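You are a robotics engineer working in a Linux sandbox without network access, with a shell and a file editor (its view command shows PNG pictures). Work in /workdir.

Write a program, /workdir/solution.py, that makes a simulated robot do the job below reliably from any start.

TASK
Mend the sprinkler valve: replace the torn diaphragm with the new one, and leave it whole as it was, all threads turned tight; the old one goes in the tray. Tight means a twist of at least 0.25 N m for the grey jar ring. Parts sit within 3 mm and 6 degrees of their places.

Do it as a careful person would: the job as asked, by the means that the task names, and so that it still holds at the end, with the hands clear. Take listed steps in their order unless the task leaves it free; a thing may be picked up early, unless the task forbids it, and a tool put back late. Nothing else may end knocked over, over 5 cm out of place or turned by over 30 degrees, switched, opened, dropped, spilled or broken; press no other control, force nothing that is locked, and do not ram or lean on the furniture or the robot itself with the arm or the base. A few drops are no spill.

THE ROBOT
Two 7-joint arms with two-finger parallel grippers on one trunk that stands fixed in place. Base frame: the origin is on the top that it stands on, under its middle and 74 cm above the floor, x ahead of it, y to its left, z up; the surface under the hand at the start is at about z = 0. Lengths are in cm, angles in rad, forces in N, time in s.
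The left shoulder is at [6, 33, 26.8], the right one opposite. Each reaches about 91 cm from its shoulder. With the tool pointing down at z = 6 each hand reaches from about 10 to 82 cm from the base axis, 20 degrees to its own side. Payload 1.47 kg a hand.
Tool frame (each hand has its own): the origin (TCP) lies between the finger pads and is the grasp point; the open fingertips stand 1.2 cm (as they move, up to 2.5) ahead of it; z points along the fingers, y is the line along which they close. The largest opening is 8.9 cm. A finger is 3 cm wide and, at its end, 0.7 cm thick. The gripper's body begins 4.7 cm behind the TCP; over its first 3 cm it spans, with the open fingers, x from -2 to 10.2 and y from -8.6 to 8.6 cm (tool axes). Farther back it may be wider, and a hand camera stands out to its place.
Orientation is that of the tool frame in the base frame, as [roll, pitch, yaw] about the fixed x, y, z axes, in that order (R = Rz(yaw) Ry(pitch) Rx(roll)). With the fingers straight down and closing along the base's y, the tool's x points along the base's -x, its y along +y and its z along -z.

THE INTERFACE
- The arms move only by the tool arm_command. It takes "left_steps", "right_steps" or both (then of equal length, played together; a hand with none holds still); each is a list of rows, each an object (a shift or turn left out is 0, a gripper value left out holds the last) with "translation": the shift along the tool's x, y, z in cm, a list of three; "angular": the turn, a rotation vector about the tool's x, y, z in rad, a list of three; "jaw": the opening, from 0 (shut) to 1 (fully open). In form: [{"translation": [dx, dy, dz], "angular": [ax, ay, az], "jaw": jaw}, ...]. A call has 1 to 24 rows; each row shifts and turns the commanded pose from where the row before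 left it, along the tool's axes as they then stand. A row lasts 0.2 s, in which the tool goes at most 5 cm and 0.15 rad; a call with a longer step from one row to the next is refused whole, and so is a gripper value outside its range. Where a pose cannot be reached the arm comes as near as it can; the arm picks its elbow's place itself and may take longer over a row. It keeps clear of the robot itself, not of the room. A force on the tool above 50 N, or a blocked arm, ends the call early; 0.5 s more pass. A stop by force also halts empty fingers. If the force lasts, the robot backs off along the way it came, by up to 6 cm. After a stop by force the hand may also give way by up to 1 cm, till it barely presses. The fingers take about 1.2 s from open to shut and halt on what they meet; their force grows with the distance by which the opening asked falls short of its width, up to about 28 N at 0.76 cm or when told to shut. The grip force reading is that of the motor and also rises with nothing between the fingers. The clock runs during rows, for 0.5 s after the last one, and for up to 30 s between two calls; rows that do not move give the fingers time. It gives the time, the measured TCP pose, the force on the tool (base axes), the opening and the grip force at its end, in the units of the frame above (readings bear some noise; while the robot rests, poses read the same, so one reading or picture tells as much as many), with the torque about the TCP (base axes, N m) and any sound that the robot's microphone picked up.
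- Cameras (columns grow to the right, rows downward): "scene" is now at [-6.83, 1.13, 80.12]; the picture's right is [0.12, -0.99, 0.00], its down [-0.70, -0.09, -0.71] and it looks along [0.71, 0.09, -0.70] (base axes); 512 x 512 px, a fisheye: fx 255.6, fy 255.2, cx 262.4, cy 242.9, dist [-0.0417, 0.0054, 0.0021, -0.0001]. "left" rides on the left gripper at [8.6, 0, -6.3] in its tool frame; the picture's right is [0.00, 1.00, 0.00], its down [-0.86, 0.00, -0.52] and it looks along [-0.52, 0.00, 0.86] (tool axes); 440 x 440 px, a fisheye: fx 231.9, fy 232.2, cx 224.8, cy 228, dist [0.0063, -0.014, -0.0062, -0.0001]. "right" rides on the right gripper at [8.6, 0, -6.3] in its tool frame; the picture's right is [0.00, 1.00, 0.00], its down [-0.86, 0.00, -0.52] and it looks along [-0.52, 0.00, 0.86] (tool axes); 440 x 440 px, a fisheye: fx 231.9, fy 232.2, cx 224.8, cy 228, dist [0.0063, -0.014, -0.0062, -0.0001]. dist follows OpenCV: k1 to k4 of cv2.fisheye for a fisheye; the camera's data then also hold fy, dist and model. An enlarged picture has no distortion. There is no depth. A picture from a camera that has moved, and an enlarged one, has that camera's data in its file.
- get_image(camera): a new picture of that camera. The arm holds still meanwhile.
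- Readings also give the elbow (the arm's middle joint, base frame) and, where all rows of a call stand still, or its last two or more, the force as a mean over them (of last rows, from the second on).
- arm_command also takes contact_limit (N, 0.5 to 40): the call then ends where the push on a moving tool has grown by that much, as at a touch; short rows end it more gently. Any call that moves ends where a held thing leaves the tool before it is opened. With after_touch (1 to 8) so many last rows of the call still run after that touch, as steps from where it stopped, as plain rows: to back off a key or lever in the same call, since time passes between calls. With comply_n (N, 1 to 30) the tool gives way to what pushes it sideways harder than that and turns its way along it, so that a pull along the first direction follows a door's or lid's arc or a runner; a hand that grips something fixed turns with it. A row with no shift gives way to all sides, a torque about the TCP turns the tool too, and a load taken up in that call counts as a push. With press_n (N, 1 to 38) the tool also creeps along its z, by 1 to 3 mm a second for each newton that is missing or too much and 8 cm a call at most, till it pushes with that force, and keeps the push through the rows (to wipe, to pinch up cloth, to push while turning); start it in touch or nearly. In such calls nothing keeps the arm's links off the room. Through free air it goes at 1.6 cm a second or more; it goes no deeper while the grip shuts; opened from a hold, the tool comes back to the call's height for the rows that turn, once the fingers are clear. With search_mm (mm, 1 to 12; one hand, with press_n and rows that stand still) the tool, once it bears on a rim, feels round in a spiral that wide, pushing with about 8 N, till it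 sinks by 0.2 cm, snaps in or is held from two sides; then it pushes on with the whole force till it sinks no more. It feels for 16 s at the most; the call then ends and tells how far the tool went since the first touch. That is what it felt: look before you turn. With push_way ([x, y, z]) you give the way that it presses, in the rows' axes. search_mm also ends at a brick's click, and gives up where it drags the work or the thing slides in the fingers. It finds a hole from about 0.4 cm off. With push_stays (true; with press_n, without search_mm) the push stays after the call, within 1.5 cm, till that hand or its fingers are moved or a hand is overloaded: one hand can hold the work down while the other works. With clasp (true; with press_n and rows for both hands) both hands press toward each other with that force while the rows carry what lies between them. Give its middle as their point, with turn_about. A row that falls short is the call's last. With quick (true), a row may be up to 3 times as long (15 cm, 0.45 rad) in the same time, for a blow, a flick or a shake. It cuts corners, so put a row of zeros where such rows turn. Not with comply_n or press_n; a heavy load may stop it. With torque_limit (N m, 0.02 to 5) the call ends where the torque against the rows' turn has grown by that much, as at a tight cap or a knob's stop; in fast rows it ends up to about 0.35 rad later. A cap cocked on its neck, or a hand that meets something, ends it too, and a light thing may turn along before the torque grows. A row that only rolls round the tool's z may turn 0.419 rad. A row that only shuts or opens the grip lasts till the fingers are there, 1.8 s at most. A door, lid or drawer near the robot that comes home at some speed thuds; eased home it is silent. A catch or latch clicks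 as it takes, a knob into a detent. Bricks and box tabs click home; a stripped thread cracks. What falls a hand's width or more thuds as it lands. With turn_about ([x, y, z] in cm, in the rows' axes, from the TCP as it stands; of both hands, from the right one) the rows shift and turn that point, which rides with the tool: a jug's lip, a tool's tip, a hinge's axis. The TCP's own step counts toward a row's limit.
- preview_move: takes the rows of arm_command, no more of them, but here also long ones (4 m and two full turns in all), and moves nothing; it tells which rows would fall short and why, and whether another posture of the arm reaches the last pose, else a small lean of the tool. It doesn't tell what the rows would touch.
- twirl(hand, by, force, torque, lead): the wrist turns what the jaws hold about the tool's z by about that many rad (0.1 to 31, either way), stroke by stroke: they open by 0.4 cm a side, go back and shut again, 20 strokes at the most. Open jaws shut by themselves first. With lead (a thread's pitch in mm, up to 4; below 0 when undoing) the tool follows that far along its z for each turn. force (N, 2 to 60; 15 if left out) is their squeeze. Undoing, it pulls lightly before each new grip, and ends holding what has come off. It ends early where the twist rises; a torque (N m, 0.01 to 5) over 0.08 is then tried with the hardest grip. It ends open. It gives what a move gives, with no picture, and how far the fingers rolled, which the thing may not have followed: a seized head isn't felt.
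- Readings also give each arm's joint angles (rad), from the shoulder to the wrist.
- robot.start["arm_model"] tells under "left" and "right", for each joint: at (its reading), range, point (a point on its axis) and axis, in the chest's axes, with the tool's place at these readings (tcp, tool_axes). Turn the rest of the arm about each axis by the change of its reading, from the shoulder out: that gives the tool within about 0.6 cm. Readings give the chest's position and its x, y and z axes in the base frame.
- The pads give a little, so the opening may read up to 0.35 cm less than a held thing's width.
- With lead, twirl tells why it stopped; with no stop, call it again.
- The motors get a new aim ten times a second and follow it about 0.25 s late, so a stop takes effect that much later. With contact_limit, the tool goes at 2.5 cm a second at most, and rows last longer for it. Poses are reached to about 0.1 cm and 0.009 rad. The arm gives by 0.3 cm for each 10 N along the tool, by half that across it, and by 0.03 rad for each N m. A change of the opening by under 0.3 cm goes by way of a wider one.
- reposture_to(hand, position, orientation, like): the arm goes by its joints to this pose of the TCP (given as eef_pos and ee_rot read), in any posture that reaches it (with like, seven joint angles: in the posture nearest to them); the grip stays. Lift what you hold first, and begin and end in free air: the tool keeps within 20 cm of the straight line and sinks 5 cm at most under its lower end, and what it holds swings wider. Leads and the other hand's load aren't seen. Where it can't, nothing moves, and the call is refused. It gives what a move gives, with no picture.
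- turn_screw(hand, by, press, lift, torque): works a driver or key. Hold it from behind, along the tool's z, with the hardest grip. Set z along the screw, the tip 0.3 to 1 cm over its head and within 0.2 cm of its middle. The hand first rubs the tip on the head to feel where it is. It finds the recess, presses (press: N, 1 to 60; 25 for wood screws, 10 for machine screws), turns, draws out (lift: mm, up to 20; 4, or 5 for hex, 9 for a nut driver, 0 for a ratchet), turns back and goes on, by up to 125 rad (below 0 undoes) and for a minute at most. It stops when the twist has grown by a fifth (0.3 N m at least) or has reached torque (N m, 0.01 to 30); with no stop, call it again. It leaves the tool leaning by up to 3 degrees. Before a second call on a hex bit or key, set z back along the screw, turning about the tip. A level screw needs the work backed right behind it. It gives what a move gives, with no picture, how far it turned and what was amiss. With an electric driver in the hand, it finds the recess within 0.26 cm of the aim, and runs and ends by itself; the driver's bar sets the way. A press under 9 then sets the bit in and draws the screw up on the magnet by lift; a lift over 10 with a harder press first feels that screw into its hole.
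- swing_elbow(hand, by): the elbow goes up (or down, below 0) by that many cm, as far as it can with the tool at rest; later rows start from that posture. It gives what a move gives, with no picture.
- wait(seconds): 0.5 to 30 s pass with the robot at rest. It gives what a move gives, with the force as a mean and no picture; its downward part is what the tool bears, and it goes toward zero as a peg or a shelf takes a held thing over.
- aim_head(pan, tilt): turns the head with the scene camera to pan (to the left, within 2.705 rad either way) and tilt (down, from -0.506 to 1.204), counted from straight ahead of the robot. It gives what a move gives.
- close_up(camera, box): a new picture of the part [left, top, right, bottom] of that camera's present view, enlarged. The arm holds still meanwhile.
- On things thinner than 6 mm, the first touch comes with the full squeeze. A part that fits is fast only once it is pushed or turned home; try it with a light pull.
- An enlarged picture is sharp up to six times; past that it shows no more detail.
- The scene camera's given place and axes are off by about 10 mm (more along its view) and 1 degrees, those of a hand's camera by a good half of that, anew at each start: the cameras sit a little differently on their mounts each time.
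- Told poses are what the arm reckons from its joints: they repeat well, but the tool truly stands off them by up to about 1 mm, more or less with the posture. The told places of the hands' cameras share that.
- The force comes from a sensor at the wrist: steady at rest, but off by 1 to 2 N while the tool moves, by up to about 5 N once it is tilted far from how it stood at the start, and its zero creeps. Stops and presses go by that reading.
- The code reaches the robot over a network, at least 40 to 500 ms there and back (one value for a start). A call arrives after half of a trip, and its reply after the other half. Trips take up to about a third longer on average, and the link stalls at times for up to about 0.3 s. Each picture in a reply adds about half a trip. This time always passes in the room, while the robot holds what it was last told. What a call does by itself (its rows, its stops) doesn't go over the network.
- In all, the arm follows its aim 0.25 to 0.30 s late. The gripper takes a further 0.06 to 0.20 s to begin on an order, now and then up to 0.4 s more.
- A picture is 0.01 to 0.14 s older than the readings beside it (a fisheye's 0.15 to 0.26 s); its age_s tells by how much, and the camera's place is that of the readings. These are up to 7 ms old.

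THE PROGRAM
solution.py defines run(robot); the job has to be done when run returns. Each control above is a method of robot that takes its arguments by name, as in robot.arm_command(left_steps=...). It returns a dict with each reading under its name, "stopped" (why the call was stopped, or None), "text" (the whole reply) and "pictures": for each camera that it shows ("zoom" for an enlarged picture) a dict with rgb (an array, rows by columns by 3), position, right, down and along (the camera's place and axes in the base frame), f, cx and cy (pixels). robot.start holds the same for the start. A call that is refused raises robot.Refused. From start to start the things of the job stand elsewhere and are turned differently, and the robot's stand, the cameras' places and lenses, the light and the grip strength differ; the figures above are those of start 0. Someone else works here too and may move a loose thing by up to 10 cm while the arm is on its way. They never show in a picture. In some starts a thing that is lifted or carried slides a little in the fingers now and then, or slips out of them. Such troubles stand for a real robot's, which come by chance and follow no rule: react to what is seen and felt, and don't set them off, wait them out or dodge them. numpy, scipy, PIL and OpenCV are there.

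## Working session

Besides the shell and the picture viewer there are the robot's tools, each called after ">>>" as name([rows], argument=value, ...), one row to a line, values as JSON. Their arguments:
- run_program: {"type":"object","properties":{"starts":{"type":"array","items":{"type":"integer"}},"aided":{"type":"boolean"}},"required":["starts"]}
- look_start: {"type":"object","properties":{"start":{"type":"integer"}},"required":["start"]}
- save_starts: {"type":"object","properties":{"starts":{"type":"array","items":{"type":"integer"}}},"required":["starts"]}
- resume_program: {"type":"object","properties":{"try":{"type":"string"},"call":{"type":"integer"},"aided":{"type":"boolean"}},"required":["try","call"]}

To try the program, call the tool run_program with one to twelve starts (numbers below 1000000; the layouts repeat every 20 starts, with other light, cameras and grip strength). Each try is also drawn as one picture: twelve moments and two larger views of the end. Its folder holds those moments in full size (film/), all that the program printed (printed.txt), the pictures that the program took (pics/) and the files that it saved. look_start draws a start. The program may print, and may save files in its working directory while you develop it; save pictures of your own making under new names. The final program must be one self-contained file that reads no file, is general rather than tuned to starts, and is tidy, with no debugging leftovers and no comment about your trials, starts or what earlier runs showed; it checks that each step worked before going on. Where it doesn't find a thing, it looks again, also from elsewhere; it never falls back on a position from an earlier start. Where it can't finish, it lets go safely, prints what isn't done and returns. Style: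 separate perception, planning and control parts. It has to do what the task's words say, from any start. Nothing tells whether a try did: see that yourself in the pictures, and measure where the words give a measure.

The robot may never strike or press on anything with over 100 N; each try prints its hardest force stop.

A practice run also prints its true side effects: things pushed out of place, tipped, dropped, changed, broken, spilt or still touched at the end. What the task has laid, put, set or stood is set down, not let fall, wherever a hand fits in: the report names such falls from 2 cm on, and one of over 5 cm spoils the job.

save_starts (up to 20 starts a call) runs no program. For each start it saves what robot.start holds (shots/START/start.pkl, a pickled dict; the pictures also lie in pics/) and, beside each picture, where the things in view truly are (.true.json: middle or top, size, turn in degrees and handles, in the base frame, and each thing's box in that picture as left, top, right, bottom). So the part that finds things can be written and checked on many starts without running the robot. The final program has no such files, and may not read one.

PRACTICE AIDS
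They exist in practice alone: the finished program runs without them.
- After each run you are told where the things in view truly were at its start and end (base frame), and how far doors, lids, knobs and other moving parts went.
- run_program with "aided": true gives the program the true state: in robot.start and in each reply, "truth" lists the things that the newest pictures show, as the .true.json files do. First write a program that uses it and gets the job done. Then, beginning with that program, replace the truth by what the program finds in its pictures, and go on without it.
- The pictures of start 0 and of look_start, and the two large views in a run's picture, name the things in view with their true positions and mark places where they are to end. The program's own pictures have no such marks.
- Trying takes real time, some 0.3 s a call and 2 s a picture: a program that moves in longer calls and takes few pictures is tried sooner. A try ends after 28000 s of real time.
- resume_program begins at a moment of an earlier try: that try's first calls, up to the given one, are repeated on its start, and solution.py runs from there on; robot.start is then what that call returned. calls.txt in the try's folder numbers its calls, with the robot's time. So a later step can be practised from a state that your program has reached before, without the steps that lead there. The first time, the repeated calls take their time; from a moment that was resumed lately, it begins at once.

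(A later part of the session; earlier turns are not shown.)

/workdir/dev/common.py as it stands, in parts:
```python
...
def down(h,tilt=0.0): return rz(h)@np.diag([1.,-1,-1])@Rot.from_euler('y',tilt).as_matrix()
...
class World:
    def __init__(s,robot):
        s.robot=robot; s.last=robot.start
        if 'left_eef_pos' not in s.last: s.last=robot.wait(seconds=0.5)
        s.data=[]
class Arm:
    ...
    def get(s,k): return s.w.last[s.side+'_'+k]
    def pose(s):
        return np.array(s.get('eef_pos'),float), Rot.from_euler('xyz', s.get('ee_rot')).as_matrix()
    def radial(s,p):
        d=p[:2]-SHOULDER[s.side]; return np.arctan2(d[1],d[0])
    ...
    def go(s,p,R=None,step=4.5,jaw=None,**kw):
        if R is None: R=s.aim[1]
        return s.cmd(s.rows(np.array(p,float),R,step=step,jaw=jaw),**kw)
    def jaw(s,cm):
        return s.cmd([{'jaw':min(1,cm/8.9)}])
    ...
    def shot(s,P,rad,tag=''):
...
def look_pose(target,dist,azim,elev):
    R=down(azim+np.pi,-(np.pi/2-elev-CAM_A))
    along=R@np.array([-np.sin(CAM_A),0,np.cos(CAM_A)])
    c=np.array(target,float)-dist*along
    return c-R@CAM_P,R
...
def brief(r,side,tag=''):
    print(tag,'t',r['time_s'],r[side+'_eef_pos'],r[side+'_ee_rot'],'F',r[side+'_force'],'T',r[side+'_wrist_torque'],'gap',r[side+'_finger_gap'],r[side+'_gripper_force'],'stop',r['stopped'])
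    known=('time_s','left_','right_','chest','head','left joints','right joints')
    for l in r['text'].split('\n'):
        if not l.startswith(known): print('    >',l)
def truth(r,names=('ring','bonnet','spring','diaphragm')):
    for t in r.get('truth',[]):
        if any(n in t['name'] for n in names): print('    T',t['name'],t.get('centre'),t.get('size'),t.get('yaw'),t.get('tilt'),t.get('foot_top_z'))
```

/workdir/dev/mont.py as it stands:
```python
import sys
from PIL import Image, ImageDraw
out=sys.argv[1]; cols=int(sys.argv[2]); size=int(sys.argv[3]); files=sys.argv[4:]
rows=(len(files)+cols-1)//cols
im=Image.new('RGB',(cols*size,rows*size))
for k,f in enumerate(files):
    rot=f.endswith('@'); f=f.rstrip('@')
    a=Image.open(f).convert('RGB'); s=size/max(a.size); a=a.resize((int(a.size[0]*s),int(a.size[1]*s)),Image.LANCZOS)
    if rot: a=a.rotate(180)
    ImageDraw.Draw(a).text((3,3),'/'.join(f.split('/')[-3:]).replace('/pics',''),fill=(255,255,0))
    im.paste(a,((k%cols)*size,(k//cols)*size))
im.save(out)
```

View /workdir/pics/a.png

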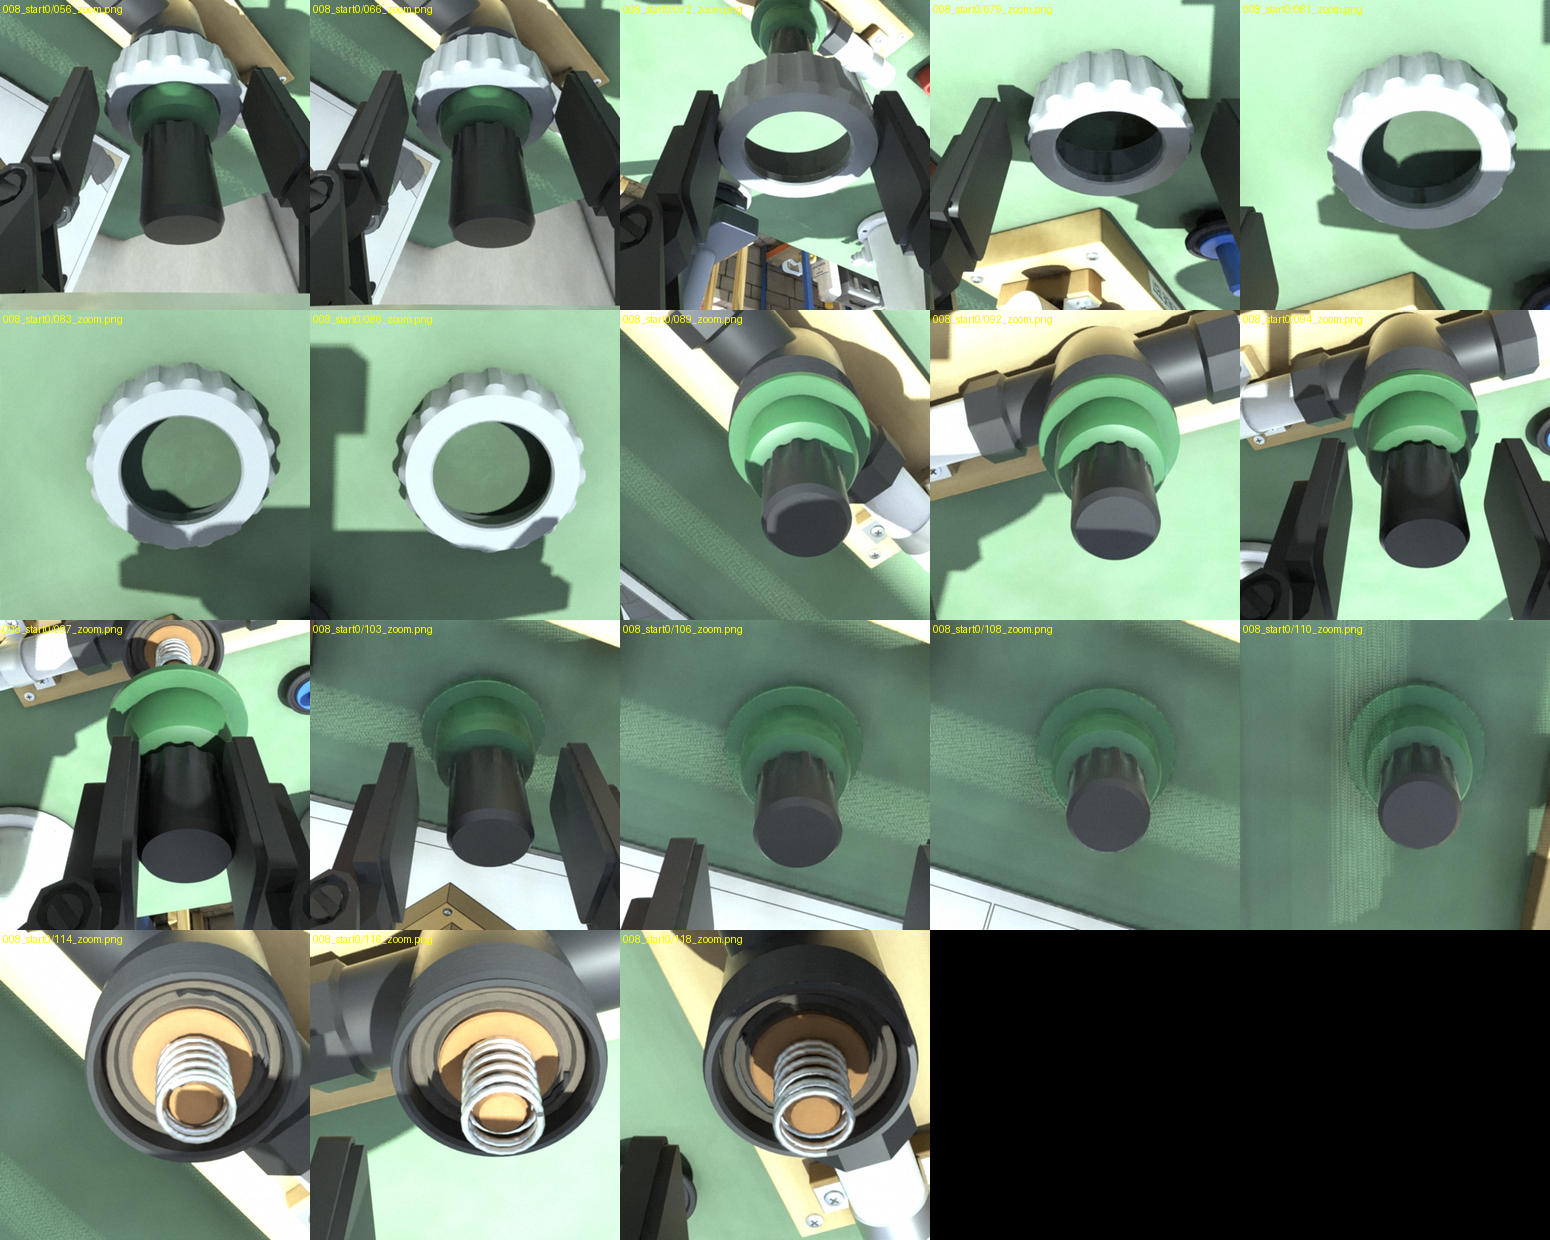

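```bash
cd /workdir; python3 - <<'EOF'
s=open('dev/common.py').read()
s=s.replace("""'stop',r['stopped'])
    known=('time_s',""","""'stop',(r['stopped'] or '')[:45])
    known=('stopped in','time_s',""")
s=s.replace("print('    T',t['name'],t.get('centre'),t.get('size'),t.get('yaw'),t.get('tilt'),t.get('foot_top_z'))","print('    T',t['name'],t.get('centre'),t.get('yaw'),t.get('tilt'),t.get('foot_top_z'))")
s=s.replace("s.last=robot.start\n        if 'left_eef_pos' not in s.last: s.last=robot.wait(seconds=0.5)","s.last=robot.wait(seconds=0.5)")
s=s.replace("""    def jaw(s,cm):""","""    def fine(s,p,tol=0.04,n=6):
        for i in range(n):
            e=np.array(p)-s.pose()[0]
            if np.abs(e[:2]).max()<tol: break
            s.go(s.aim[0]+0.6*e)
        return s.w.last
    def jaw(s,cm):""")
open('dev/common.py','w').write(s)
EOF
cat dev/common.py > solution.py; cat >> solution.py <<'EOF'
def run(robot):
    w=World(robot); L=Arm(w,'left');R=Arm(w,'right')
    V=np.array([27.5,11,0]); h=L.radial(V)
    L.go(V+[0,0,15],down(h),jaw=3/8.9)
    r=L.go(V+[0,0,11.6],step=1); r=L.fine(V+[0,0,11.6]); brief(r,'left'); L.shot(V+[0,0,9],3.5,'spring valve')
    r=L.jaw(1.3); brief(r,'left','spring')
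    r=L.go(V+[0,0,16],step=0.5); brief(r,'left'); p,Rr=L.pose(); truth(L.shot(p+Rr@[0,0,2],2.5,'spring in hand'),('spring','torn'))
    S=np.array([26,-3.0,0])
    L.go(S+[0,0,16],down(-2.0)); L.go(S+[0,0,4.2],step=3); p,Rr=L.pose(); truth(L.shot(p+Rr@[0,0,2],2.5,'spring in hand'),('spring',))
    r=L.go(S+[0,0,2.5],step=0.1,contact_limit=2); brief(r,'left','springdown')
    r=L.jaw(3); truth(L.shot(S+[0,0,1],2.5,'spring table'),('spring',))
    for dz,hh in((7,-2.0),(10,-1.5),(14,-1.0)):
        r=L.go(S+[0,0,dz],down(hh)); truth(L.shot(S+[0,0,1],2.5,'spring table'),('spring',))
    for zz,hh in ((19,h-1.5),(15,h+1.5),(15,h)):
        r=L.go(V+[0,0,zz],down(hh)); L.shot(V+[0,0,9],3.5,'old valve')
    r=L.go(V+[0,0,11.5],step=1,jaw=2.5/8.9); r=L.fine(V+[0,0,11.5]); brief(r,'left'); L.shot(V+[0,0,9],3.5,'old valve')
    r=L.jaw(0); brief(r,'left','old')
    r=L.go(V+[0,0,12],step=0.1); brief(r,'left')
    r=L.go(V+[0,0,20],step=1); brief(r,'left'); p,Rr=L.pose(); truth(L.shot(p+Rr@[0,0,3],3.2,'old in hand'),('torn',))
    L.go(V+[0,0,20],down(h+2.5))
    L.go(V+[0,0,22],down(h+2.5))
    p,Ro=look_pose(V+[0,0,18.5],32,np.pi/2-0.25,0.05)
    R.go([22,-30,32],Ro); r=R.go(p,Ro); R.shot(V+[0,0,18.5],3,'old side')
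    R.shot(V+[0,0,8.5],3,'valve side')
    R.go([22,-30,32],Ro); R.go([25,-50,35],down(1.5))
    T=np.array([33,-12.5,0])
    L.go(T+[0,0,18],down(-2.2)); L.go(T+[0,0,6],step=3); r=L.go(T+[0,0,3.5],step=0.15,contact_limit=2); brief(r,'left','olddown')
    r=L.jaw(2.5); L.go(T+[0,0,12]); truth(L.shot(T+[0,0,1.5],7,'old tray'),('torn',))
    L.go(T+[0,0,18])
    for zz,hh in ((19,h-1.5),(15,h+1.5),(15,h)):
        r=L.go(V+[0,0,zz],down(hh)); L.shot(V+[0,0,9],3.5,'empty valve')
    N=np.array([17.5,2.5,0])
    for zz,hh in ((16,-1.0),(12,-2.0),(9,-2.4)):
        r=L.go(N+[0,0,zz],down(hh)); L.shot(N+[0,0,1.5],3.2,'new table')
    r=L.go(N+[0,0,4.4],step=1,jaw=3/8.9); r=L.fine(N+[0,0,4.4]); brief(r,'left'); L.shot(N+[0,0,1.5],3.2,'new table')
    r=L.jaw(0); brief(r,'left','new')
    L.go(N+[0,0,16],step=2); L.go(V+[0,0,16],down(h)); r=L.go(V+[0,0,14],step=1); p,Rr=L.pose(); truth(L.shot(p+Rr@[0,0,3],3.2,'new in hand'),('new',))
    for dx,dy in ((0,0),(0.1,0),(0.2,0),(0.3,0),(-0.1,0),(-0.2,0),(-0.3,0),(0,0.15),(0,-0.15)):
        L.go(V+[dx,dy,13]); r=L.fine(V+[dx,dy,13]); 
        r=L.go(L.aim[0]-[0,0,2],step=0.15,contact_limit=3); brief(r,'left','ins %s %s'%(dx,dy))
        L.go(V+[dx,dy,13.5],step=0.5)
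EOF
```

```text
(no output)
```

>>> resume_program(try="runs/008_start0", call=99, aided=true)

```text
start 0: the program crashed; ended at 208 s after 38 calls; force stops 0; side effects: zv worn is still touched; picture: runs/009_start0/film.png
truly, at the start (base frame, cm): new diaphragm middle [17.5, 2.5, 1.6], turned 87.0 degrees; green valve bonnet middle [27.5, 11.0, 11.1], turned -90.0 degrees; grey jar ring middle [27.5, 11.0, 8.7], turned -90.0 degrees; scrap tray top [33.0, -12.5, 0.4], turned -90.0 degrees; valve leaflet middle [53.7, 2.7, 13.3], turned -91.0 degrees; tray middle [33.0, -12.5, 1.2], turned -90.0 degrees; orange grommet middle [33.0, -25.0, 1.9], turned -90.0 degrees; saddle washer middle [27.5, -25.0, 1.7], turned -90.0 degrees; washer board middle [27.5, -25.0, 0.8], turned -90.0 degrees; saddle washer middle [22.0, -25.0, 1.7], turned -90.0 degrees; saddle bolt middle [33.5, -32.5, 1.5], turned -90.0 degrees
truly, at the end (base frame, cm): new diaphragm middle [17.5, 2.5, 1.6], turned 87.0 degrees; valve spring middle [26.1, -2.9, 1.1], turned -161.0 degrees; green valve bonnet middle [37.1, 0.0, 2.9], turned 127.0 degrees; grey jar ring middle [19.9, -8.0, 1.0], turned -120.0 degrees; torn diaphragm middle [27.5, 11.0, 19.1], turned 54.0 degrees; scrap tray top [33.0, -12.5, 0.4], turned -90.0 degrees; saddle washer middle [22.0, -25.0, 1.7], turned -90.0 degrees; saddle washer middle [27.5, -25.0, 1.7], turned -90.0 degrees; washer board middle [27.5, -25.0, 0.8], turned -90.0 degrees; orange grommet middle [33.0, -25.0, 1.9], turned -90.0 degrees; tray middle [33.0, -12.5, 1.2], turned -90.0 degrees; valve leaflet middle [53.7, 2.7, 13.3], turned -91.0 degrees; lower saddle half middle [22.5, -34.5, 1.0], turned -90.0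 degrees; saddle bolt middle [33.5, -32.5, 1.5], turned -90.0 degrees; saddle bolt middle [33.5, -38.0, 1.5], turned -90.0 degrees
03, 11.58] [-3.14, 0.0, -0.792] F [0.1, 0.1, 0.3] T [-0.01, 0.01, 0.01] gap 3.0 0.1 stop 
spring t 158.4 [27.52, 11.03, 11.58] [-3.14, -0.002, -0.798] F [-0.1, 0.1, 0.4] T [-0.01, -0.01, 0.0] gap 1.68 10.8 stop 
 t 160.8 [27.49, 11.05, 16.01] [-3.14, -0.002, -0.798] F [0.0, 0.2, 0.0] T [-0.02, 0.01, -0.01] gap 1.68 11.0 stop 
    T valve spring [27.5, 11.1, 14.0] -90.0 0 [12.9, 15.1]
    T torn diaphragm [27.5, 11.0, 8.7] -90.0 0 [7.1, 10.3]
    T valve spring [26.0, -3.0, 2.3] -159.0 0 [1.2, 3.4]
springdown t 166.2 [26.03, -2.99, 4.3] [3.14, 0.002, -1.998] F [0.1, -0.1, 0.5] T [0.01, 0.01, 0.0] gap 1.68 10.5 stop stopped in row 2 (left hand): the force on th
    T valve spring [26.1, -2.9, 1.1] -161.0 0 [0.0, 2.2]
    T valve spring [26.1, -2.9, 1.1] -161.0 0 [0.0, 2.2]
    T valve spring [26.1, -2.9, 1.1] -161.0 0 [0.0, 2.2]
    T valve spring [26.1, -2.9, 1.1] -161.0 0 [0.0, 2.2]
 t 186.3 [27.49, 10.97, 11.48] [-3.141, -0.004, -0.803] F [-0.2, -0.1, 0.1] T [0.02, -0.02, 0.0] gap 2.52 0.0 stop 
old t 188.0 [27.52, 10.96, 11.59] [-3.141, -0.004, -0.803] F [0.1, -0.2, 0.3] T [0.03, -0.01, 0.0] gap 1.2 28.1 stop 
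 t 189.6 [27.47, 11.0, 12.0] [-3.141, -0.004, -0.803] F [-0.1, 0.0, 0.0] T [0.0, -0.04, 0.0] gap 1.2 27.4 stop 
 t 191.9 [27.53, 11.02, 20.01] [-3.141, -0.004, -0.803] F [0.0, -0.2, -0.3] T [0.04, 0.0, 0.0] gap 1.2 28.0 stop 
    T torn diaphragm [27.5, 11.1, 17.1] -90.0 0 [15.5, 18.7]
SHORT t 207.9 [21.98, -18.05, 26.92] [3.14, 0.974, -1.822] F [-1.5, -1.5, 2.2] T [-0.11, -0.07, -0.14] gap 8.88 0.1 stop 
    > right hand out of reach, approached as far as the arm can: row 4 (row 4: the arm would meet the robot's body; short by 4.0 cm and 0.0 rad)
Traceback (most recent call last):
  File "solution.py", line 113, in run
    R.go([22,-30,32],Ro); r=R.go(p,Ro); R.shot(V+[0,0,18.5],3,'old side')
                            ~~~~^^^^^^
  File "solution.py", line 50, in go
    return s.cmd(s.rows(np.array(p,float),R,step=step,jaw=jaw),**kw)
           ~~~~~^^^^^^^^^^^^^^^^^^^^^^^^^^^^^^^^^^^^^^^^^^^^^^^^^^^^
  File "solution.py", line 45, in cmd
    if 'out of reach' in r['text']: brief(r,s.side,'SHORT'); s.aim=s.pose(); raise Short()
                                                                             ^^^^^^^^^^^^^
<run_path>.Short
```

```bash
cd /workdir; D=$(ls -d runs/* | tail -1); cut -c1-170 $D/printed.txt | head -26;  python3 dev/mont.py pics/a.png 6 260 $(ls $D/pics/*zoom.png | tail -23); tail -1 $D/calls.txt
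```

```text
 t 156.4 [27.53, 11.03, 11.58] [-3.14, 0.0, -0.792] F [0.1, 0.1, 0.3] T [-0.01, 0.01, 0.01] gap 3.0 0.1 stop 
spring t 158.4 [27.52, 11.03, 11.58] [-3.14, -0.002, -0.798] F [-0.1, 0.1, 0.4] T [-0.01, -0.01, 0.0] gap 1.68 10.8 stop 
 t 160.8 [27.49, 11.05, 16.01] [-3.14, -0.002, -0.798] F [0.0, 0.2, 0.0] T [-0.02, 0.01, -0.01] gap 1.68 11.0 stop 
    T valve spring [27.5, 11.1, 14.0] -90.0 0 [12.9, 15.1]
    T torn diaphragm [27.5, 11.0, 8.7] -90.0 0 [7.1, 10.3]
    T valve spring [26.0, -3.0, 2.3] -159.0 0 [1.2, 3.4]
springdown t 166.2 [26.03, -2.99, 4.3] [3.14, 0.002, -1.998] F [0.1, -0.1, 0.5] T [0.01, 0.01, 0.0] gap 1.68 10.5 stop stopped in row 2 (left hand): the force on th
    T valve spring [26.1, -2.9, 1.1] -161.0 0 [0.0, 2.2]
    T valve spring [26.1, -2.9, 1.1] -161.0 0 [0.0, 2.2]
    T valve spring [26.1, -2.9, 1.1] -161.0 0 [0.0, 2.2]
    T valve spring [26.1, -2.9, 1.1] -161.0 0 [0.0, 2.2]
 t 186.3 [27.49, 10.97, 11.48] [-3.141, -0.004, -0.803] F [-0.2, -0.1, 0.1] T [0.02, -0.02, 0.0] gap 2.52 0.0 stop 
old t 188.0 [27.52, 10.96, 11.59] [-3.141, -0.004, -0.803] F [0.1, -0.2, 0.3] T [0.03, -0.01, 0.0] gap 1.2 28.1 stop 
 t 189.6 [27.47, 11.0, 12.0] [-3.141, -0.004, -0.803] F [-0.1, 0.0, 0.0] T [0.0, -0.04, 0.0] gap 1.2 27.4 stop 
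 t 191.9 [27.53, 11.02, 20.01] [-3.141, -0.004, -0.803] F [0.0, -0.2, -0.3] T [0.04, 0.0, 0.0] gap 1.2 28.0 stop 
    T torn diaphragm [27.5, 11.1, 17.1] -90.0 0 [15.5, 18.7]
SHORT t 207.9 [21.98, -18.05, 26.92] [3.14, 0.974, -1.822] F [-1.5, -1.5, 2.2] T [-0.11, -0.07, -0.14] gap 8.88 0.1 stop 
    > right hand out of reach, approached as far as the arm can: row 4 (row 4: the arm would meet the robot's body; short by 4.0 cm and 0.0 rad)
Traceback (most recent call last):
  File "solution.py", line 113, in run
    R.go([22,-30,32],Ro); r=R.go(p,Ro); R.shot(V+[0,0,18.5],3,'old side')
                            ~~~~^^^^^^
137 207.9 s arm_command
```

View /workdir/pics/a.png

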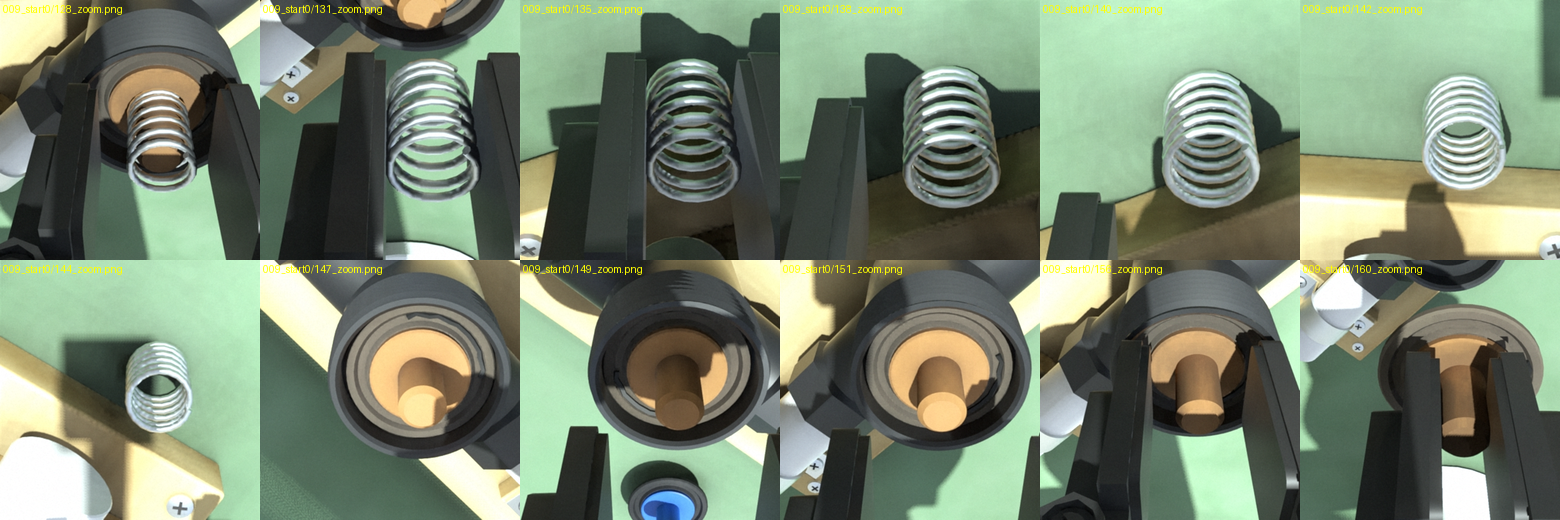

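```bash
cd /workdir; cat dev/common.py > solution.py; cat >> solution.py <<'EOF'
def run(robot):
    w=World(robot); L=Arm(w,'left');R=Arm(w,'right')
    V=np.array([27.5,11,0]); h=L.radial(V)
    p,Ro=look_pose(V+[0,0,17],42,np.pi/2-0.25,0.0)
    r=R.go(p,Ro); R.shot(V+[0,0,19.1],3,'old side')
    R.shot(V+[0,0,8.5],3,'valve side')
    R.go([22,-30,32],Ro); R.go([25,-50,35],down(1.5))
    T=np.array([33,-12.5,0])
    L.go(T+[0,0,18],down(-2.2)); L.go(T+[0,0,6],step=3); r=L.go(T+[0,0,3.5],step=0.15,contact_limit=2); brief(r,'left','olddown')
    r=L.jaw(2.5); L.go(T+[0,0,12]); truth(L.shot(T+[0,0,1.5],7,'old tray'),('torn',))
    L.go(T+[0,0,18])
    for zz,hh in ((19,h-1.5),(15,h+1.5),(15,h)):
        r=L.go(V+[0,0,zz],down(hh)); L.shot(V+[0,0,9],3.5,'empty valve')
    N=np.array([17.5,2.5,0])
    for zz,hh in ((16,-1.0),(12,-2.0),(9,-2.4)):
        r=L.go(N+[0,0,zz],down(hh)); L.shot(N+[0,0,1.5],3.2,'new table')
    r=L.go(N+[0,0,4.4],step=1,jaw=3/8.9); r=L.fine(N+[0,0,4.4]); brief(r,'left'); L.shot(N+[0,0,1.5],3.2,'new table')
    r=L.jaw(0); brief(r,'left','new')
    L.go(N+[0,0,16],step=2); L.go(V+[0,0,16],down(h)); r=L.go(V+[0,0,14],step=1); p,Rr=L.pose(); truth(L.shot(p+Rr@[0,0,3],3.2,'new in hand'),('new',))
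    for dx,dy in ((0,0),(0.1,0),(0.2,0),(0.3,0),(-0.1,0),(-0.2,0),(-0.3,0),(0,0.15),(0,-0.15)):
        L.go(V+[dx,dy,13]); r=L.fine(V+[dx,dy,13]); 
        r=L.go(L.aim[0]-[0,0,2],step=0.15,contact_limit=3); brief(r,'left','ins %s %s'%(dx,dy))
        L.go(V+[dx,dy,13.5],step=0.5)
    p,Rr=L.pose(); truth(L.shot(p+Rr@[0,0,3],3.2,'new in hand'),('new',))
EOF
```

```text
(no output)
```

>>> resume_program(try="runs/009_start0", call=136, aided=true)

```text
start 0: the program crashed; ended at 210 s after 2 calls; force stops 0; side effects: zv worn is still touched; picture: runs/010_start0/film.png
truly, at the start (base frame, cm): new diaphragm middle [17.5, 2.5, 1.6], turned 87.0 degrees; green valve bonnet middle [27.5, 11.0, 11.1], turned -90.0 degrees; grey jar ring middle [27.5, 11.0, 8.7], turned -90.0 degrees; scrap tray top [33.0, -12.5, 0.4], turned -90.0 degrees; valve leaflet middle [53.7, 2.7, 13.3], turned -91.0 degrees; tray middle [33.0, -12.5, 1.2], turned -90.0 degrees; orange grommet middle [33.0, -25.0, 1.9], turned -90.0 degrees; saddle washer middle [27.5, -25.0, 1.7], turned -90.0 degrees; washer board middle [27.5, -25.0, 0.8], turned -90.0 degrees; saddle washer middle [22.0, -25.0, 1.7], turned -90.0 degrees; saddle bolt middle [33.5, -32.5, 1.5], turned -90.0 degrees
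truly, at the end (base frame, cm): new diaphragm middle [17.5, 2.5, 1.6], turned 87.0 degrees; valve spring middle [26.1, -2.9, 1.1], turned -161.0 degrees; green valve bonnet middle [37.1, 0.0, 2.9], turned 127.0 degrees; grey jar ring middle [19.9, -8.0, 1.0], turned -120.0 degrees; torn diaphragm middle [27.5, 11.0, 19.1], turned 54.0 degrees; scrap tray top [33.0, -12.5, 0.4], turned -90.0 degrees; saddle washer middle [22.0, -25.0, 1.7], turned -90.0 degrees; saddle washer middle [27.5, -25.0, 1.7], turned -90.0 degrees; washer board middle [27.5, -25.0, 0.8], turned -90.0 degrees; lower saddle half middle [22.5, -34.5, 1.0], turned -90.0 degrees; orange grommet middle [33.0, -25.0, 1.9], turned -90.0 degrees; saddle bolt middle [33.5, -32.5, 1.5], turned -90.0 degrees; valve leaflet middle [53.7, 2.7, 13.3], turned -91.0 degrees; tray middle [33.0, -12.5, 1.2], turned -90.0 degrees; drilled pipe middle [37.6, -54.0, 2.5], turned -90.0 degrees; pipe rest middle [37.5, -54.0, 1.1], turned -90.0 degrees
SHORT t 209.8 [20.73, -25.11, 26.5] [-3.135, 0.997, -1.814] F [-1.5, -1.4, 2.2] T [-0.14, -0.07, -0.14] gap 8.88 0.0 stop 
    > right hand out of reach, approached as far as the arm can: row 3 (row 3: the arm would meet the robot's body; short by 3.7 cm and 0.017 rad)
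Traceback (most recent call last):
  File "solution.py", line 95, in run
    r=R.go(p,Ro); R.shot(V+[0,0,19.1],3,'old side')
  File "solution.py", line 50, in go
    return s.cmd(s.rows(np.array(p,float),R,step=step,jaw=jaw),**kw)
           ~~~~~^^^^^^^^^^^^^^^^^^^^^^^^^^^^^^^^^^^^^^^^^^^^^^^^^^^^
  File "solution.py", line 45, in cmd
    if 'out of reach' in r['text']: brief(r,s.side,'SHORT'); s.aim=s.pose(); raise Short()
                                                                             ^^^^^^^^^^^^^
<run_path>.Short
```

```bash
cd /workdir; D=$(ls -d runs/* | tail -1);  python3 dev/mont.py pics/a.png 4 380 $(ls $D/pics/*zoom.png | tail -12); tail -1 $D/calls.txt
```

```text
138 209.8 s arm_commandls: cannot access 'runs/010_start0/pics/*zoom.png': No such file or directory
Traceback (most recent call last):
AttributeError: '_idat' object has no attribute 'fileno'

During handling of the above exception, another exception occurred:

Traceback (most recent call last):
  File "/workdir/dev/mont.py", line 12, in <module>
    im.save(out)
    ~~~~~~~^^^^^
ValueError: cannot write empty image
```

View /workdir/pics/a.png

```bash
cd /workdir; python3 - <<'EOF'
s=open('solution.py').read()
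a=s.index("    p,Ro=look_pose(V+[0,0,17]"); b=s.index("    T=np.array([33")
s=s[:a]+"""    R.go([30,-27,24],down(-np.pi/2,-0.6))
    L.go(V+[0,0,24],down(-np.pi/2)); p,Rr=L.pose(); R.shot(p+Rr@[0,0,3],3,'old side')
    L.go(V+[0,-4,26],down(-np.pi/2,0.6)); p,Rr=L.pose(); R.shot(p+Rr@[0,0,3],3,'old side')
    R.shot(V+[0,0,8.5],3,'valve side')
    R.go([30,-30,32],down(-np.pi/2)); R.go([25,-50,35],down(-1.5))
"""+s[b:]
open('solution.py','w').write(s)
EOF
```

```text
(no output)
```

>>> resume_program(try="runs/009_start0", call=135, aided=true)

```text
start 0: the program ran to its end; ended at 313 s after 83 calls; force stops 0; side effects: zv diaphragm is still touched; picture: runs/011_start0/film.png
truly, at the start (base frame, cm): new diaphragm middle [17.5, 2.5, 1.6], turned 87.0 degrees; green valve bonnet middle [27.5, 11.0, 11.1], turned -90.0 degrees; grey jar ring middle [27.5, 11.0, 8.7], turned -90.0 degrees; scrap tray top [33.0, -12.5, 0.4], turned -90.0 degrees; valve leaflet middle [53.7, 2.7, 13.3], turned -91.0 degrees; tray middle [33.0, -12.5, 1.2], turned -90.0 degrees; orange grommet middle [33.0, -25.0, 1.9], turned -90.0 degrees; saddle washer middle [27.5, -25.0, 1.7], turned -90.0 degrees; washer board middle [27.5, -25.0, 0.8], turned -90.0 degrees; saddle washer middle [22.0, -25.0, 1.7], turned -90.0 degrees; saddle bolt middle [33.5, -32.5, 1.5], turned -90.0 degrees
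truly, at the end (base frame, cm): new diaphragm middle [27.4, 10.9, 10.7], turned 179.0 degrees; valve spring middle [26.1, -2.9, 1.1], turned -161.0 degrees; green valve bonnet middle [37.1, 0.0, 2.9], turned 127.0 degrees; grey jar ring middle [19.9, -8.0, 1.0], turned -120.0 degrees; torn diaphragm middle [33.2, -12.5, 2.0], turned -169.0 degrees; scrap tray top [33.0, -12.5, 0.4], turned -90.0 degrees; valve leaflet middle [53.7, 2.7, 13.3], turned -91.0 degrees; tray middle [33.0, -12.5, 1.2], turned -90.0 degrees; drilled pipe middle [37.6, -54.0, 2.5], turned -90.0 degrees; pipe rest middle [37.5, -54.0, 1.1], turned -90.0 degrees; saddle bolt middle [33.5, -38.0, 1.5], turned -90.0 degrees; lower saddle half middle [22.5, -34.5, 1.0], turned -90.0 degrees; orange grommet middle [33.0, -25.0, 1.9], turned -90.0 degrees; washer board middle [27.5, -25.0, 0.8], turned -90.0 degrees; saddle bolt middle [33.5, -32.5, 1.5], turned -90.0 degrees; saddle leaflet middle [55.9, -54.0, 13.3], turned -90.0 degrees
olddown t 223.8 [33.13, -12.52, 4.86] [-3.14, -0.001, -2.192] F [0.2, -0.5, 0.2] T [0.04, 0.0, 0.01] gap 1.2 28.1 stop stopped in row 10 (left hand): the force on t
    T torn diaphragm [33.2, -12.5, 2.0] -169.0 0 [0.4, 3.6]
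 t 252.9 [17.44, 2.46, 4.44] [3.141, -0.002, -2.405] F [0.1, -0.3, 0.2] T [0.05, 0.02, 0.0] gap 2.96 0.0 stop 
new t 254.6 [17.44, 2.46, 4.43] [3.141, -0.002, -2.405] F [0.2, -0.2, 0.3] T [0.04, 0.03, 0.01] gap 1.2 28.2 stop 
    T new diaphragm [27.5, 11.2, 11.2] 179.0 1 [9.6, 12.9]
ins 0 0 t 265.6 [27.53, 10.97, 11.53] [-3.141, 0.0, -0.799] F [-0.2, -0.3, 0.6] T [0.07, -0.02, 0.01] gap 1.2 28.1 stop stopped in row 13 (left hand): the force on t
ins 0.1 0 t 276.3 [27.58, 11.0, 11.55] [-3.141, -0.002, -0.799] F [-0.4, -0.4, 0.5] T [0.06, -0.03, 0.0] gap 1.2 27.3 stop stopped in row 13 (left hand): the force on t
ins 0.2 0 t 280.7 [27.65, 10.98, 12.21] [3.14, 0.0, -0.799] F [-0.4, -0.8, 0.0] T [0.08, 0.02, 0.01] gap 1.2 28.2 stop stopped in row 7 (left hand): the force on th
ins 0.3 0 t 284.8 [27.87, 11.03, 12.42] [-3.141, -0.002, -0.799] F [0.1, -0.4, 0.6] T [0.05, 0.0, 0.0] gap 1.2 27.8 stop stopped in row 7 (left hand): the force on th
ins -0.1 0 t 290.1 [27.49, 10.97, 12.22] [3.141, -0.002, -0.798] F [0.6, -0.9, -0.4] T [0.02, -0.06, 0.0] gap 1.2 28.3 stop stopped in row 8 (left hand): the force on th
ins -0.2 0 t 294.1 [27.26, 11.03, 12.44] [-3.142, -0.002, -0.799] F [-0.1, -0.3, 0.5] T [0.04, -0.02, 0.01] gap 1.2 28.4 stop stopped in row 7 (left hand): the force on th
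ins -0.3 0 t 299.1 [27.22, 10.97, 12.43] [-3.142, 0.0, -0.799] F [-0.2, -0.1, 0.6] T [0.03, -0.02, 0.0] gap 1.2 27.5 stop stopped in row 7 (left hand): the force on th
ins 0 0.15 t 303.3 [27.55, 11.11, 12.35] [3.139, -0.002, -0.797] F [-0.2, -1.3, 1.2] T [0.03, -0.06, 0.0] gap 1.2 27.6 stop stopped in row 8 (left hand): the force on th
ins 0 -0.15 t 311.9 [27.51, 10.86, 12.27] [3.141, 0.0, -0.8] F [0.2, 0.3, 0.3] T [0.07, -0.02, 0.0] gap 1.2 27.9 stop stopped in row 8 (left hand): the force on th
    T new diaphragm [27.4, 10.9, 10.7] 179.0 0 [9.1, 12.3]
```

```bash
cd /workdir; D=$(ls -d runs/* | tail -1);  python3 dev/mont.py pics/a.png 5 300 $(ls $D/pics/*zoom.png | tail -13); tail -1 $D/calls.txt
```

```text
218 313.3 s close_up
```

View /workdir/pics/a.png

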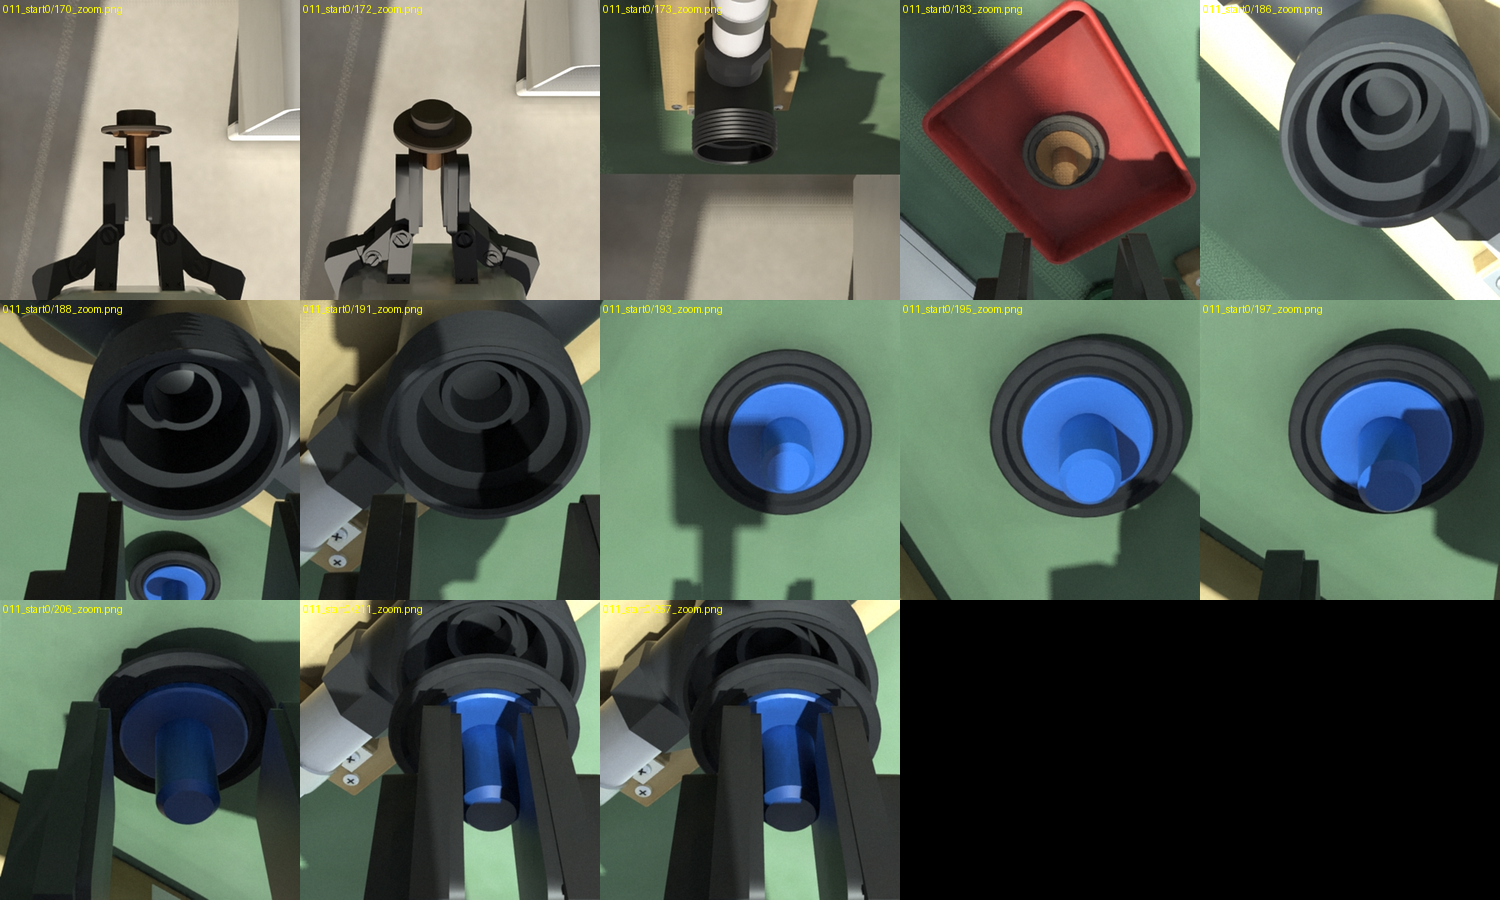

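```bash
cd /workdir
cat > dev/vis.py <<'EOF'
import numpy as np, cv2
from scipy.spatial.transform import Rotation as Rot
def rotvec(v): return cv2.Rodrigues(np.asarray(v,float))[0]
class Lathe:
    def __init__(s,profile,edges,walls):
        s.profile=np.array(profile,float); s.edges=np.array(edges,float); s.walls=np.array(walls,float).reshape(-1,3)
        s.cell=0.02; s.z0=s.profile[:,1].min(); s.R=s.profile[:,0].max(); s.H=s.profile[:,1].max()
        g=np.zeros((int((s.H-s.z0)/s.cell)+12,int(s.R/s.cell)+16),np.uint8)
        pts=np.round((s.profile-[0,s.z0])/s.cell+[5,5]).astype(np.int32); pts[s.profile[:,0]==0,0]=0
        cv2.fillPoly(g,[pts],1); s.solid=cv2.erode(g,np.ones((5,5),np.uint8))
    def inside(s,X):
        r=np.hypot(X[...,0],X[...,1])
        i=np.clip((X[...,2]-s.z0)/s.cell+5.5,0,s.solid.shape[0]-1).astype(int); j=np.minimum(r/s.cell+5.5,s.solid.shape[1]-1).astype(int)
        return s.solid[i,j]>0
    def contour(s,eye,step=0.2):
        P,T,ids=[],[],[]
        for k,(r,z) in enumerate(s.edges[:,:2]):
            a=np.linspace(0,2*np.pi,max(24,int(2*np.pi*r/step)),endpoint=False)
            P.append(np.c_[r*np.cos(a),r*np.sin(a),0*a+z]); T.append(np.c_[-np.sin(a),np.cos(a),0*a]); ids+= [k]*len(a)
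        d=np.hypot(eye[0],eye[1]); b=np.arctan2(eye[1],eye[0])
        for k,(r,z0,z1) in enumerate(s.walls):
            if d<r*1.3: continue
            z=np.arange(z0+step/2,z1,step)
            for a in (b+np.arccos(r/d),b-np.arccos(r/d)):
                P.append(np.c_[0*z+r*np.cos(a),0*z+r*np.sin(a),z]); T.append(np.c_[0*z,0*z,0*z+1]); ids+=[len(s.edges)+k]*len(z)
        return np.vstack(P),np.vstack(T),np.array(ids)
class View:
    def __init__(s,pic,tool=None,gap=None):
        s.pic=pic; s.rgb=pic['rgb']; s.p=np.array(pic['position'],float); s.R=np.c_[pic['right'],pic['down'],pic['along']]
        s.tool=tool; s.gap=gap
        f=np.log(s.rgb.astype(np.float32)+14); f=cv2.GaussianBlur(f,(0,0),1.1)
        m=f.mean(2,keepdims=True); f=m+2.5*(f-m)
        s.gx=cv2.Sobel(f,cv2.CV_32F,1,0,scale=1/8); s.gy=cv2.Sobel(f,cv2.CV_32F,0,1,scale=1/8)
    def cam(s,m): return s.p+s.R@m[:3], s.R@rotvec(m[3:6])
    def project(s,P,m):
        p,R=s.cam(m); d=(P-p)@R; k=s.pic
        return np.c_[k['cx']+k['f']*d[:,0]/d[:,2],k['cy']+k['f']*d[:,1]/d[:,2]]-OFF
    def strength(s,uv,n,offs):
        q=(uv[:,None]+offs[None,:,None]*n[:,None]).astype(np.float32)
        gx=cv2.remap(s.gx,q[...,0],q[...,1],cv2.INTER_LINEAR); gy=cv2.remap(s.gy,q[...,0],q[...,1],cv2.INTER_LINEAR)
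        nx,ny=n[:,0,None,None],n[:,1,None,None]
        return np.maximum(0,np.linalg.norm(gx*nx+gy*ny,axis=2)-np.linalg.norm(gy*nx-gx*ny,axis=2))
OFF=0.0
def tip(gap): return np.interp(gap,[0,2.5,5.8,7.5,8.9],[2.45,2.4,2.0,1.65,1.2])
def visible(view,m,W,items):
    eye=view.cam(m)[0]; d=eye-W; d/=np.linalg.norm(d,axis=1,keepdims=True)
    X=W[:,None]+d[:,None]*np.r_[np.arange(0.06,1,0.08),np.arange(1,8,0.15)][None,:,None]
    hid=np.zeros(len(W),bool)
    for part,p,R in items: hid|=part.inside((X-p)@R).any(1)
    if view.tool is not None:
        t=(X-view.tool[0])@view.tool[1]; y=np.abs(t[...,1])-view.gap/2; back=tip(view.gap)-t[...,2]
        hid|=((np.abs(t[...,0])<1.56)&(y>-0.06)&(y<np.where(back>1,1.6,0.85))&(back>-0.1)).any(1)
    return ~hid
def samples(view,m,items,k):
    part,p,R=items[k]; P,T,ids=part.contour((view.cam(m)[0]-p)@R)
    W=P@R.T+p; uv=view.project(W,m); ok=visible(view,m,W,items)&(uv>4).all(1)&(uv<np.array(view.rgb.shape[1::-1])-5).all(1)
    t=view.project(W+0.01*T@R.T,m)-uv; t/=np.linalg.norm(t,axis=1,keepdims=True)
    return P[ok],uv[ok],np.c_[-t[:,1],t[:,0]][ok],ids[ok]
def match(view,uv,n,rng):
    offs=np.arange(-np.ceil(rng*1.5)-1,np.ceil(rng*1.5)+1.1,0.5); S=view.strength(uv,n,offs)
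    pk=(S[:,1:-1]>=S[:,:-2])&(S[:,1:-1]>S[:,2:]); val=pk*S[:,1:-1]/(S[:,1:-1]+0.04)*np.exp(-0.5*(offs[1:-1]/rng)**2)
    j=val.argmax(1)+1; i=np.arange(len(uv)); a,b,c=S[i,j-1],S[i,j],S[i,j+1]
    d=offs[j]+0.5*np.clip(0.5*(a-c)/np.minimum(a-2*b+c,-1e-9),-.5,.5)
    return d,np.where(val[i,j-1]>0,b/(b+0.04),0)
def draw(view,m,items,scale=1):
    im=cv2.resize(view.rgb,None,fx=scale,fy=scale,interpolation=cv2.INTER_CUBIC)
    for k in range(len(items)):
        for u,v in samples(view,m,items,k)[1]: cv2.circle(im,(int(((u+.5)*scale-.5)*16),int(((v+.5)*scale-.5)*16)),16,(255,0,255),-1,cv2.LINE_AA,4)
    return im
def sheet(ims,cols,path):
    from PIL import Image
    ims=list(ims)+[ims[0]*0]*(-len(ims)%cols)
    Image.fromarray(np.vstack([np.hstack(ims[i:i+cols]) for i in range(0,len(ims),cols)])).save(path)
EOF
cat > dev/cal1.py <<'EOF'
import sys; sys.path.insert(0,'/workdir/dev')
from vis import *
import pickle
from scipy.optimize import least_squares
cal=pickle.load(open('/workdir/runs/007_start0/cal.pkl','rb'))
views=[View(p,t,8.9) for t,p in cal]
bon=Lathe([(0,0),(2.05,0),(2.05,.5),(2.4,.5),(2.4,.95),(1.65,.95),(1.65,2.7),(1.4,3.0),(1.2,3.0),(1.2,5.5),(1.05,5.7),(0,5.7)],[(1.2,5.5),(1.05,5.7),(1.65,2.7)],[(1.2,4.2,5.5)])
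ring=Lathe([(2.45,0),(2.75,0),(2.75,2),(1.8,2),(1.8,1.6),(2.45,1.6)],[(1.8,2)],[])
I=np.eye(3)
m=np.zeros(6)
ims=[draw(v,m,[(bon,np.array([27.5,11,8.3]),I),(ring,np.array([27.5,11,7.7]),I)]) for v in views]
print([v.rgb.shape for v in views][:2], views[0].pic['f'])
sheet([ims[i] for i in (0,2,4,7,9,10)],3,'/workdir/pics/a.png')
EOF
python3 dev/cal1.py
```

```text
[(440, 440, 3), (440, 440, 3)] 885.0
```

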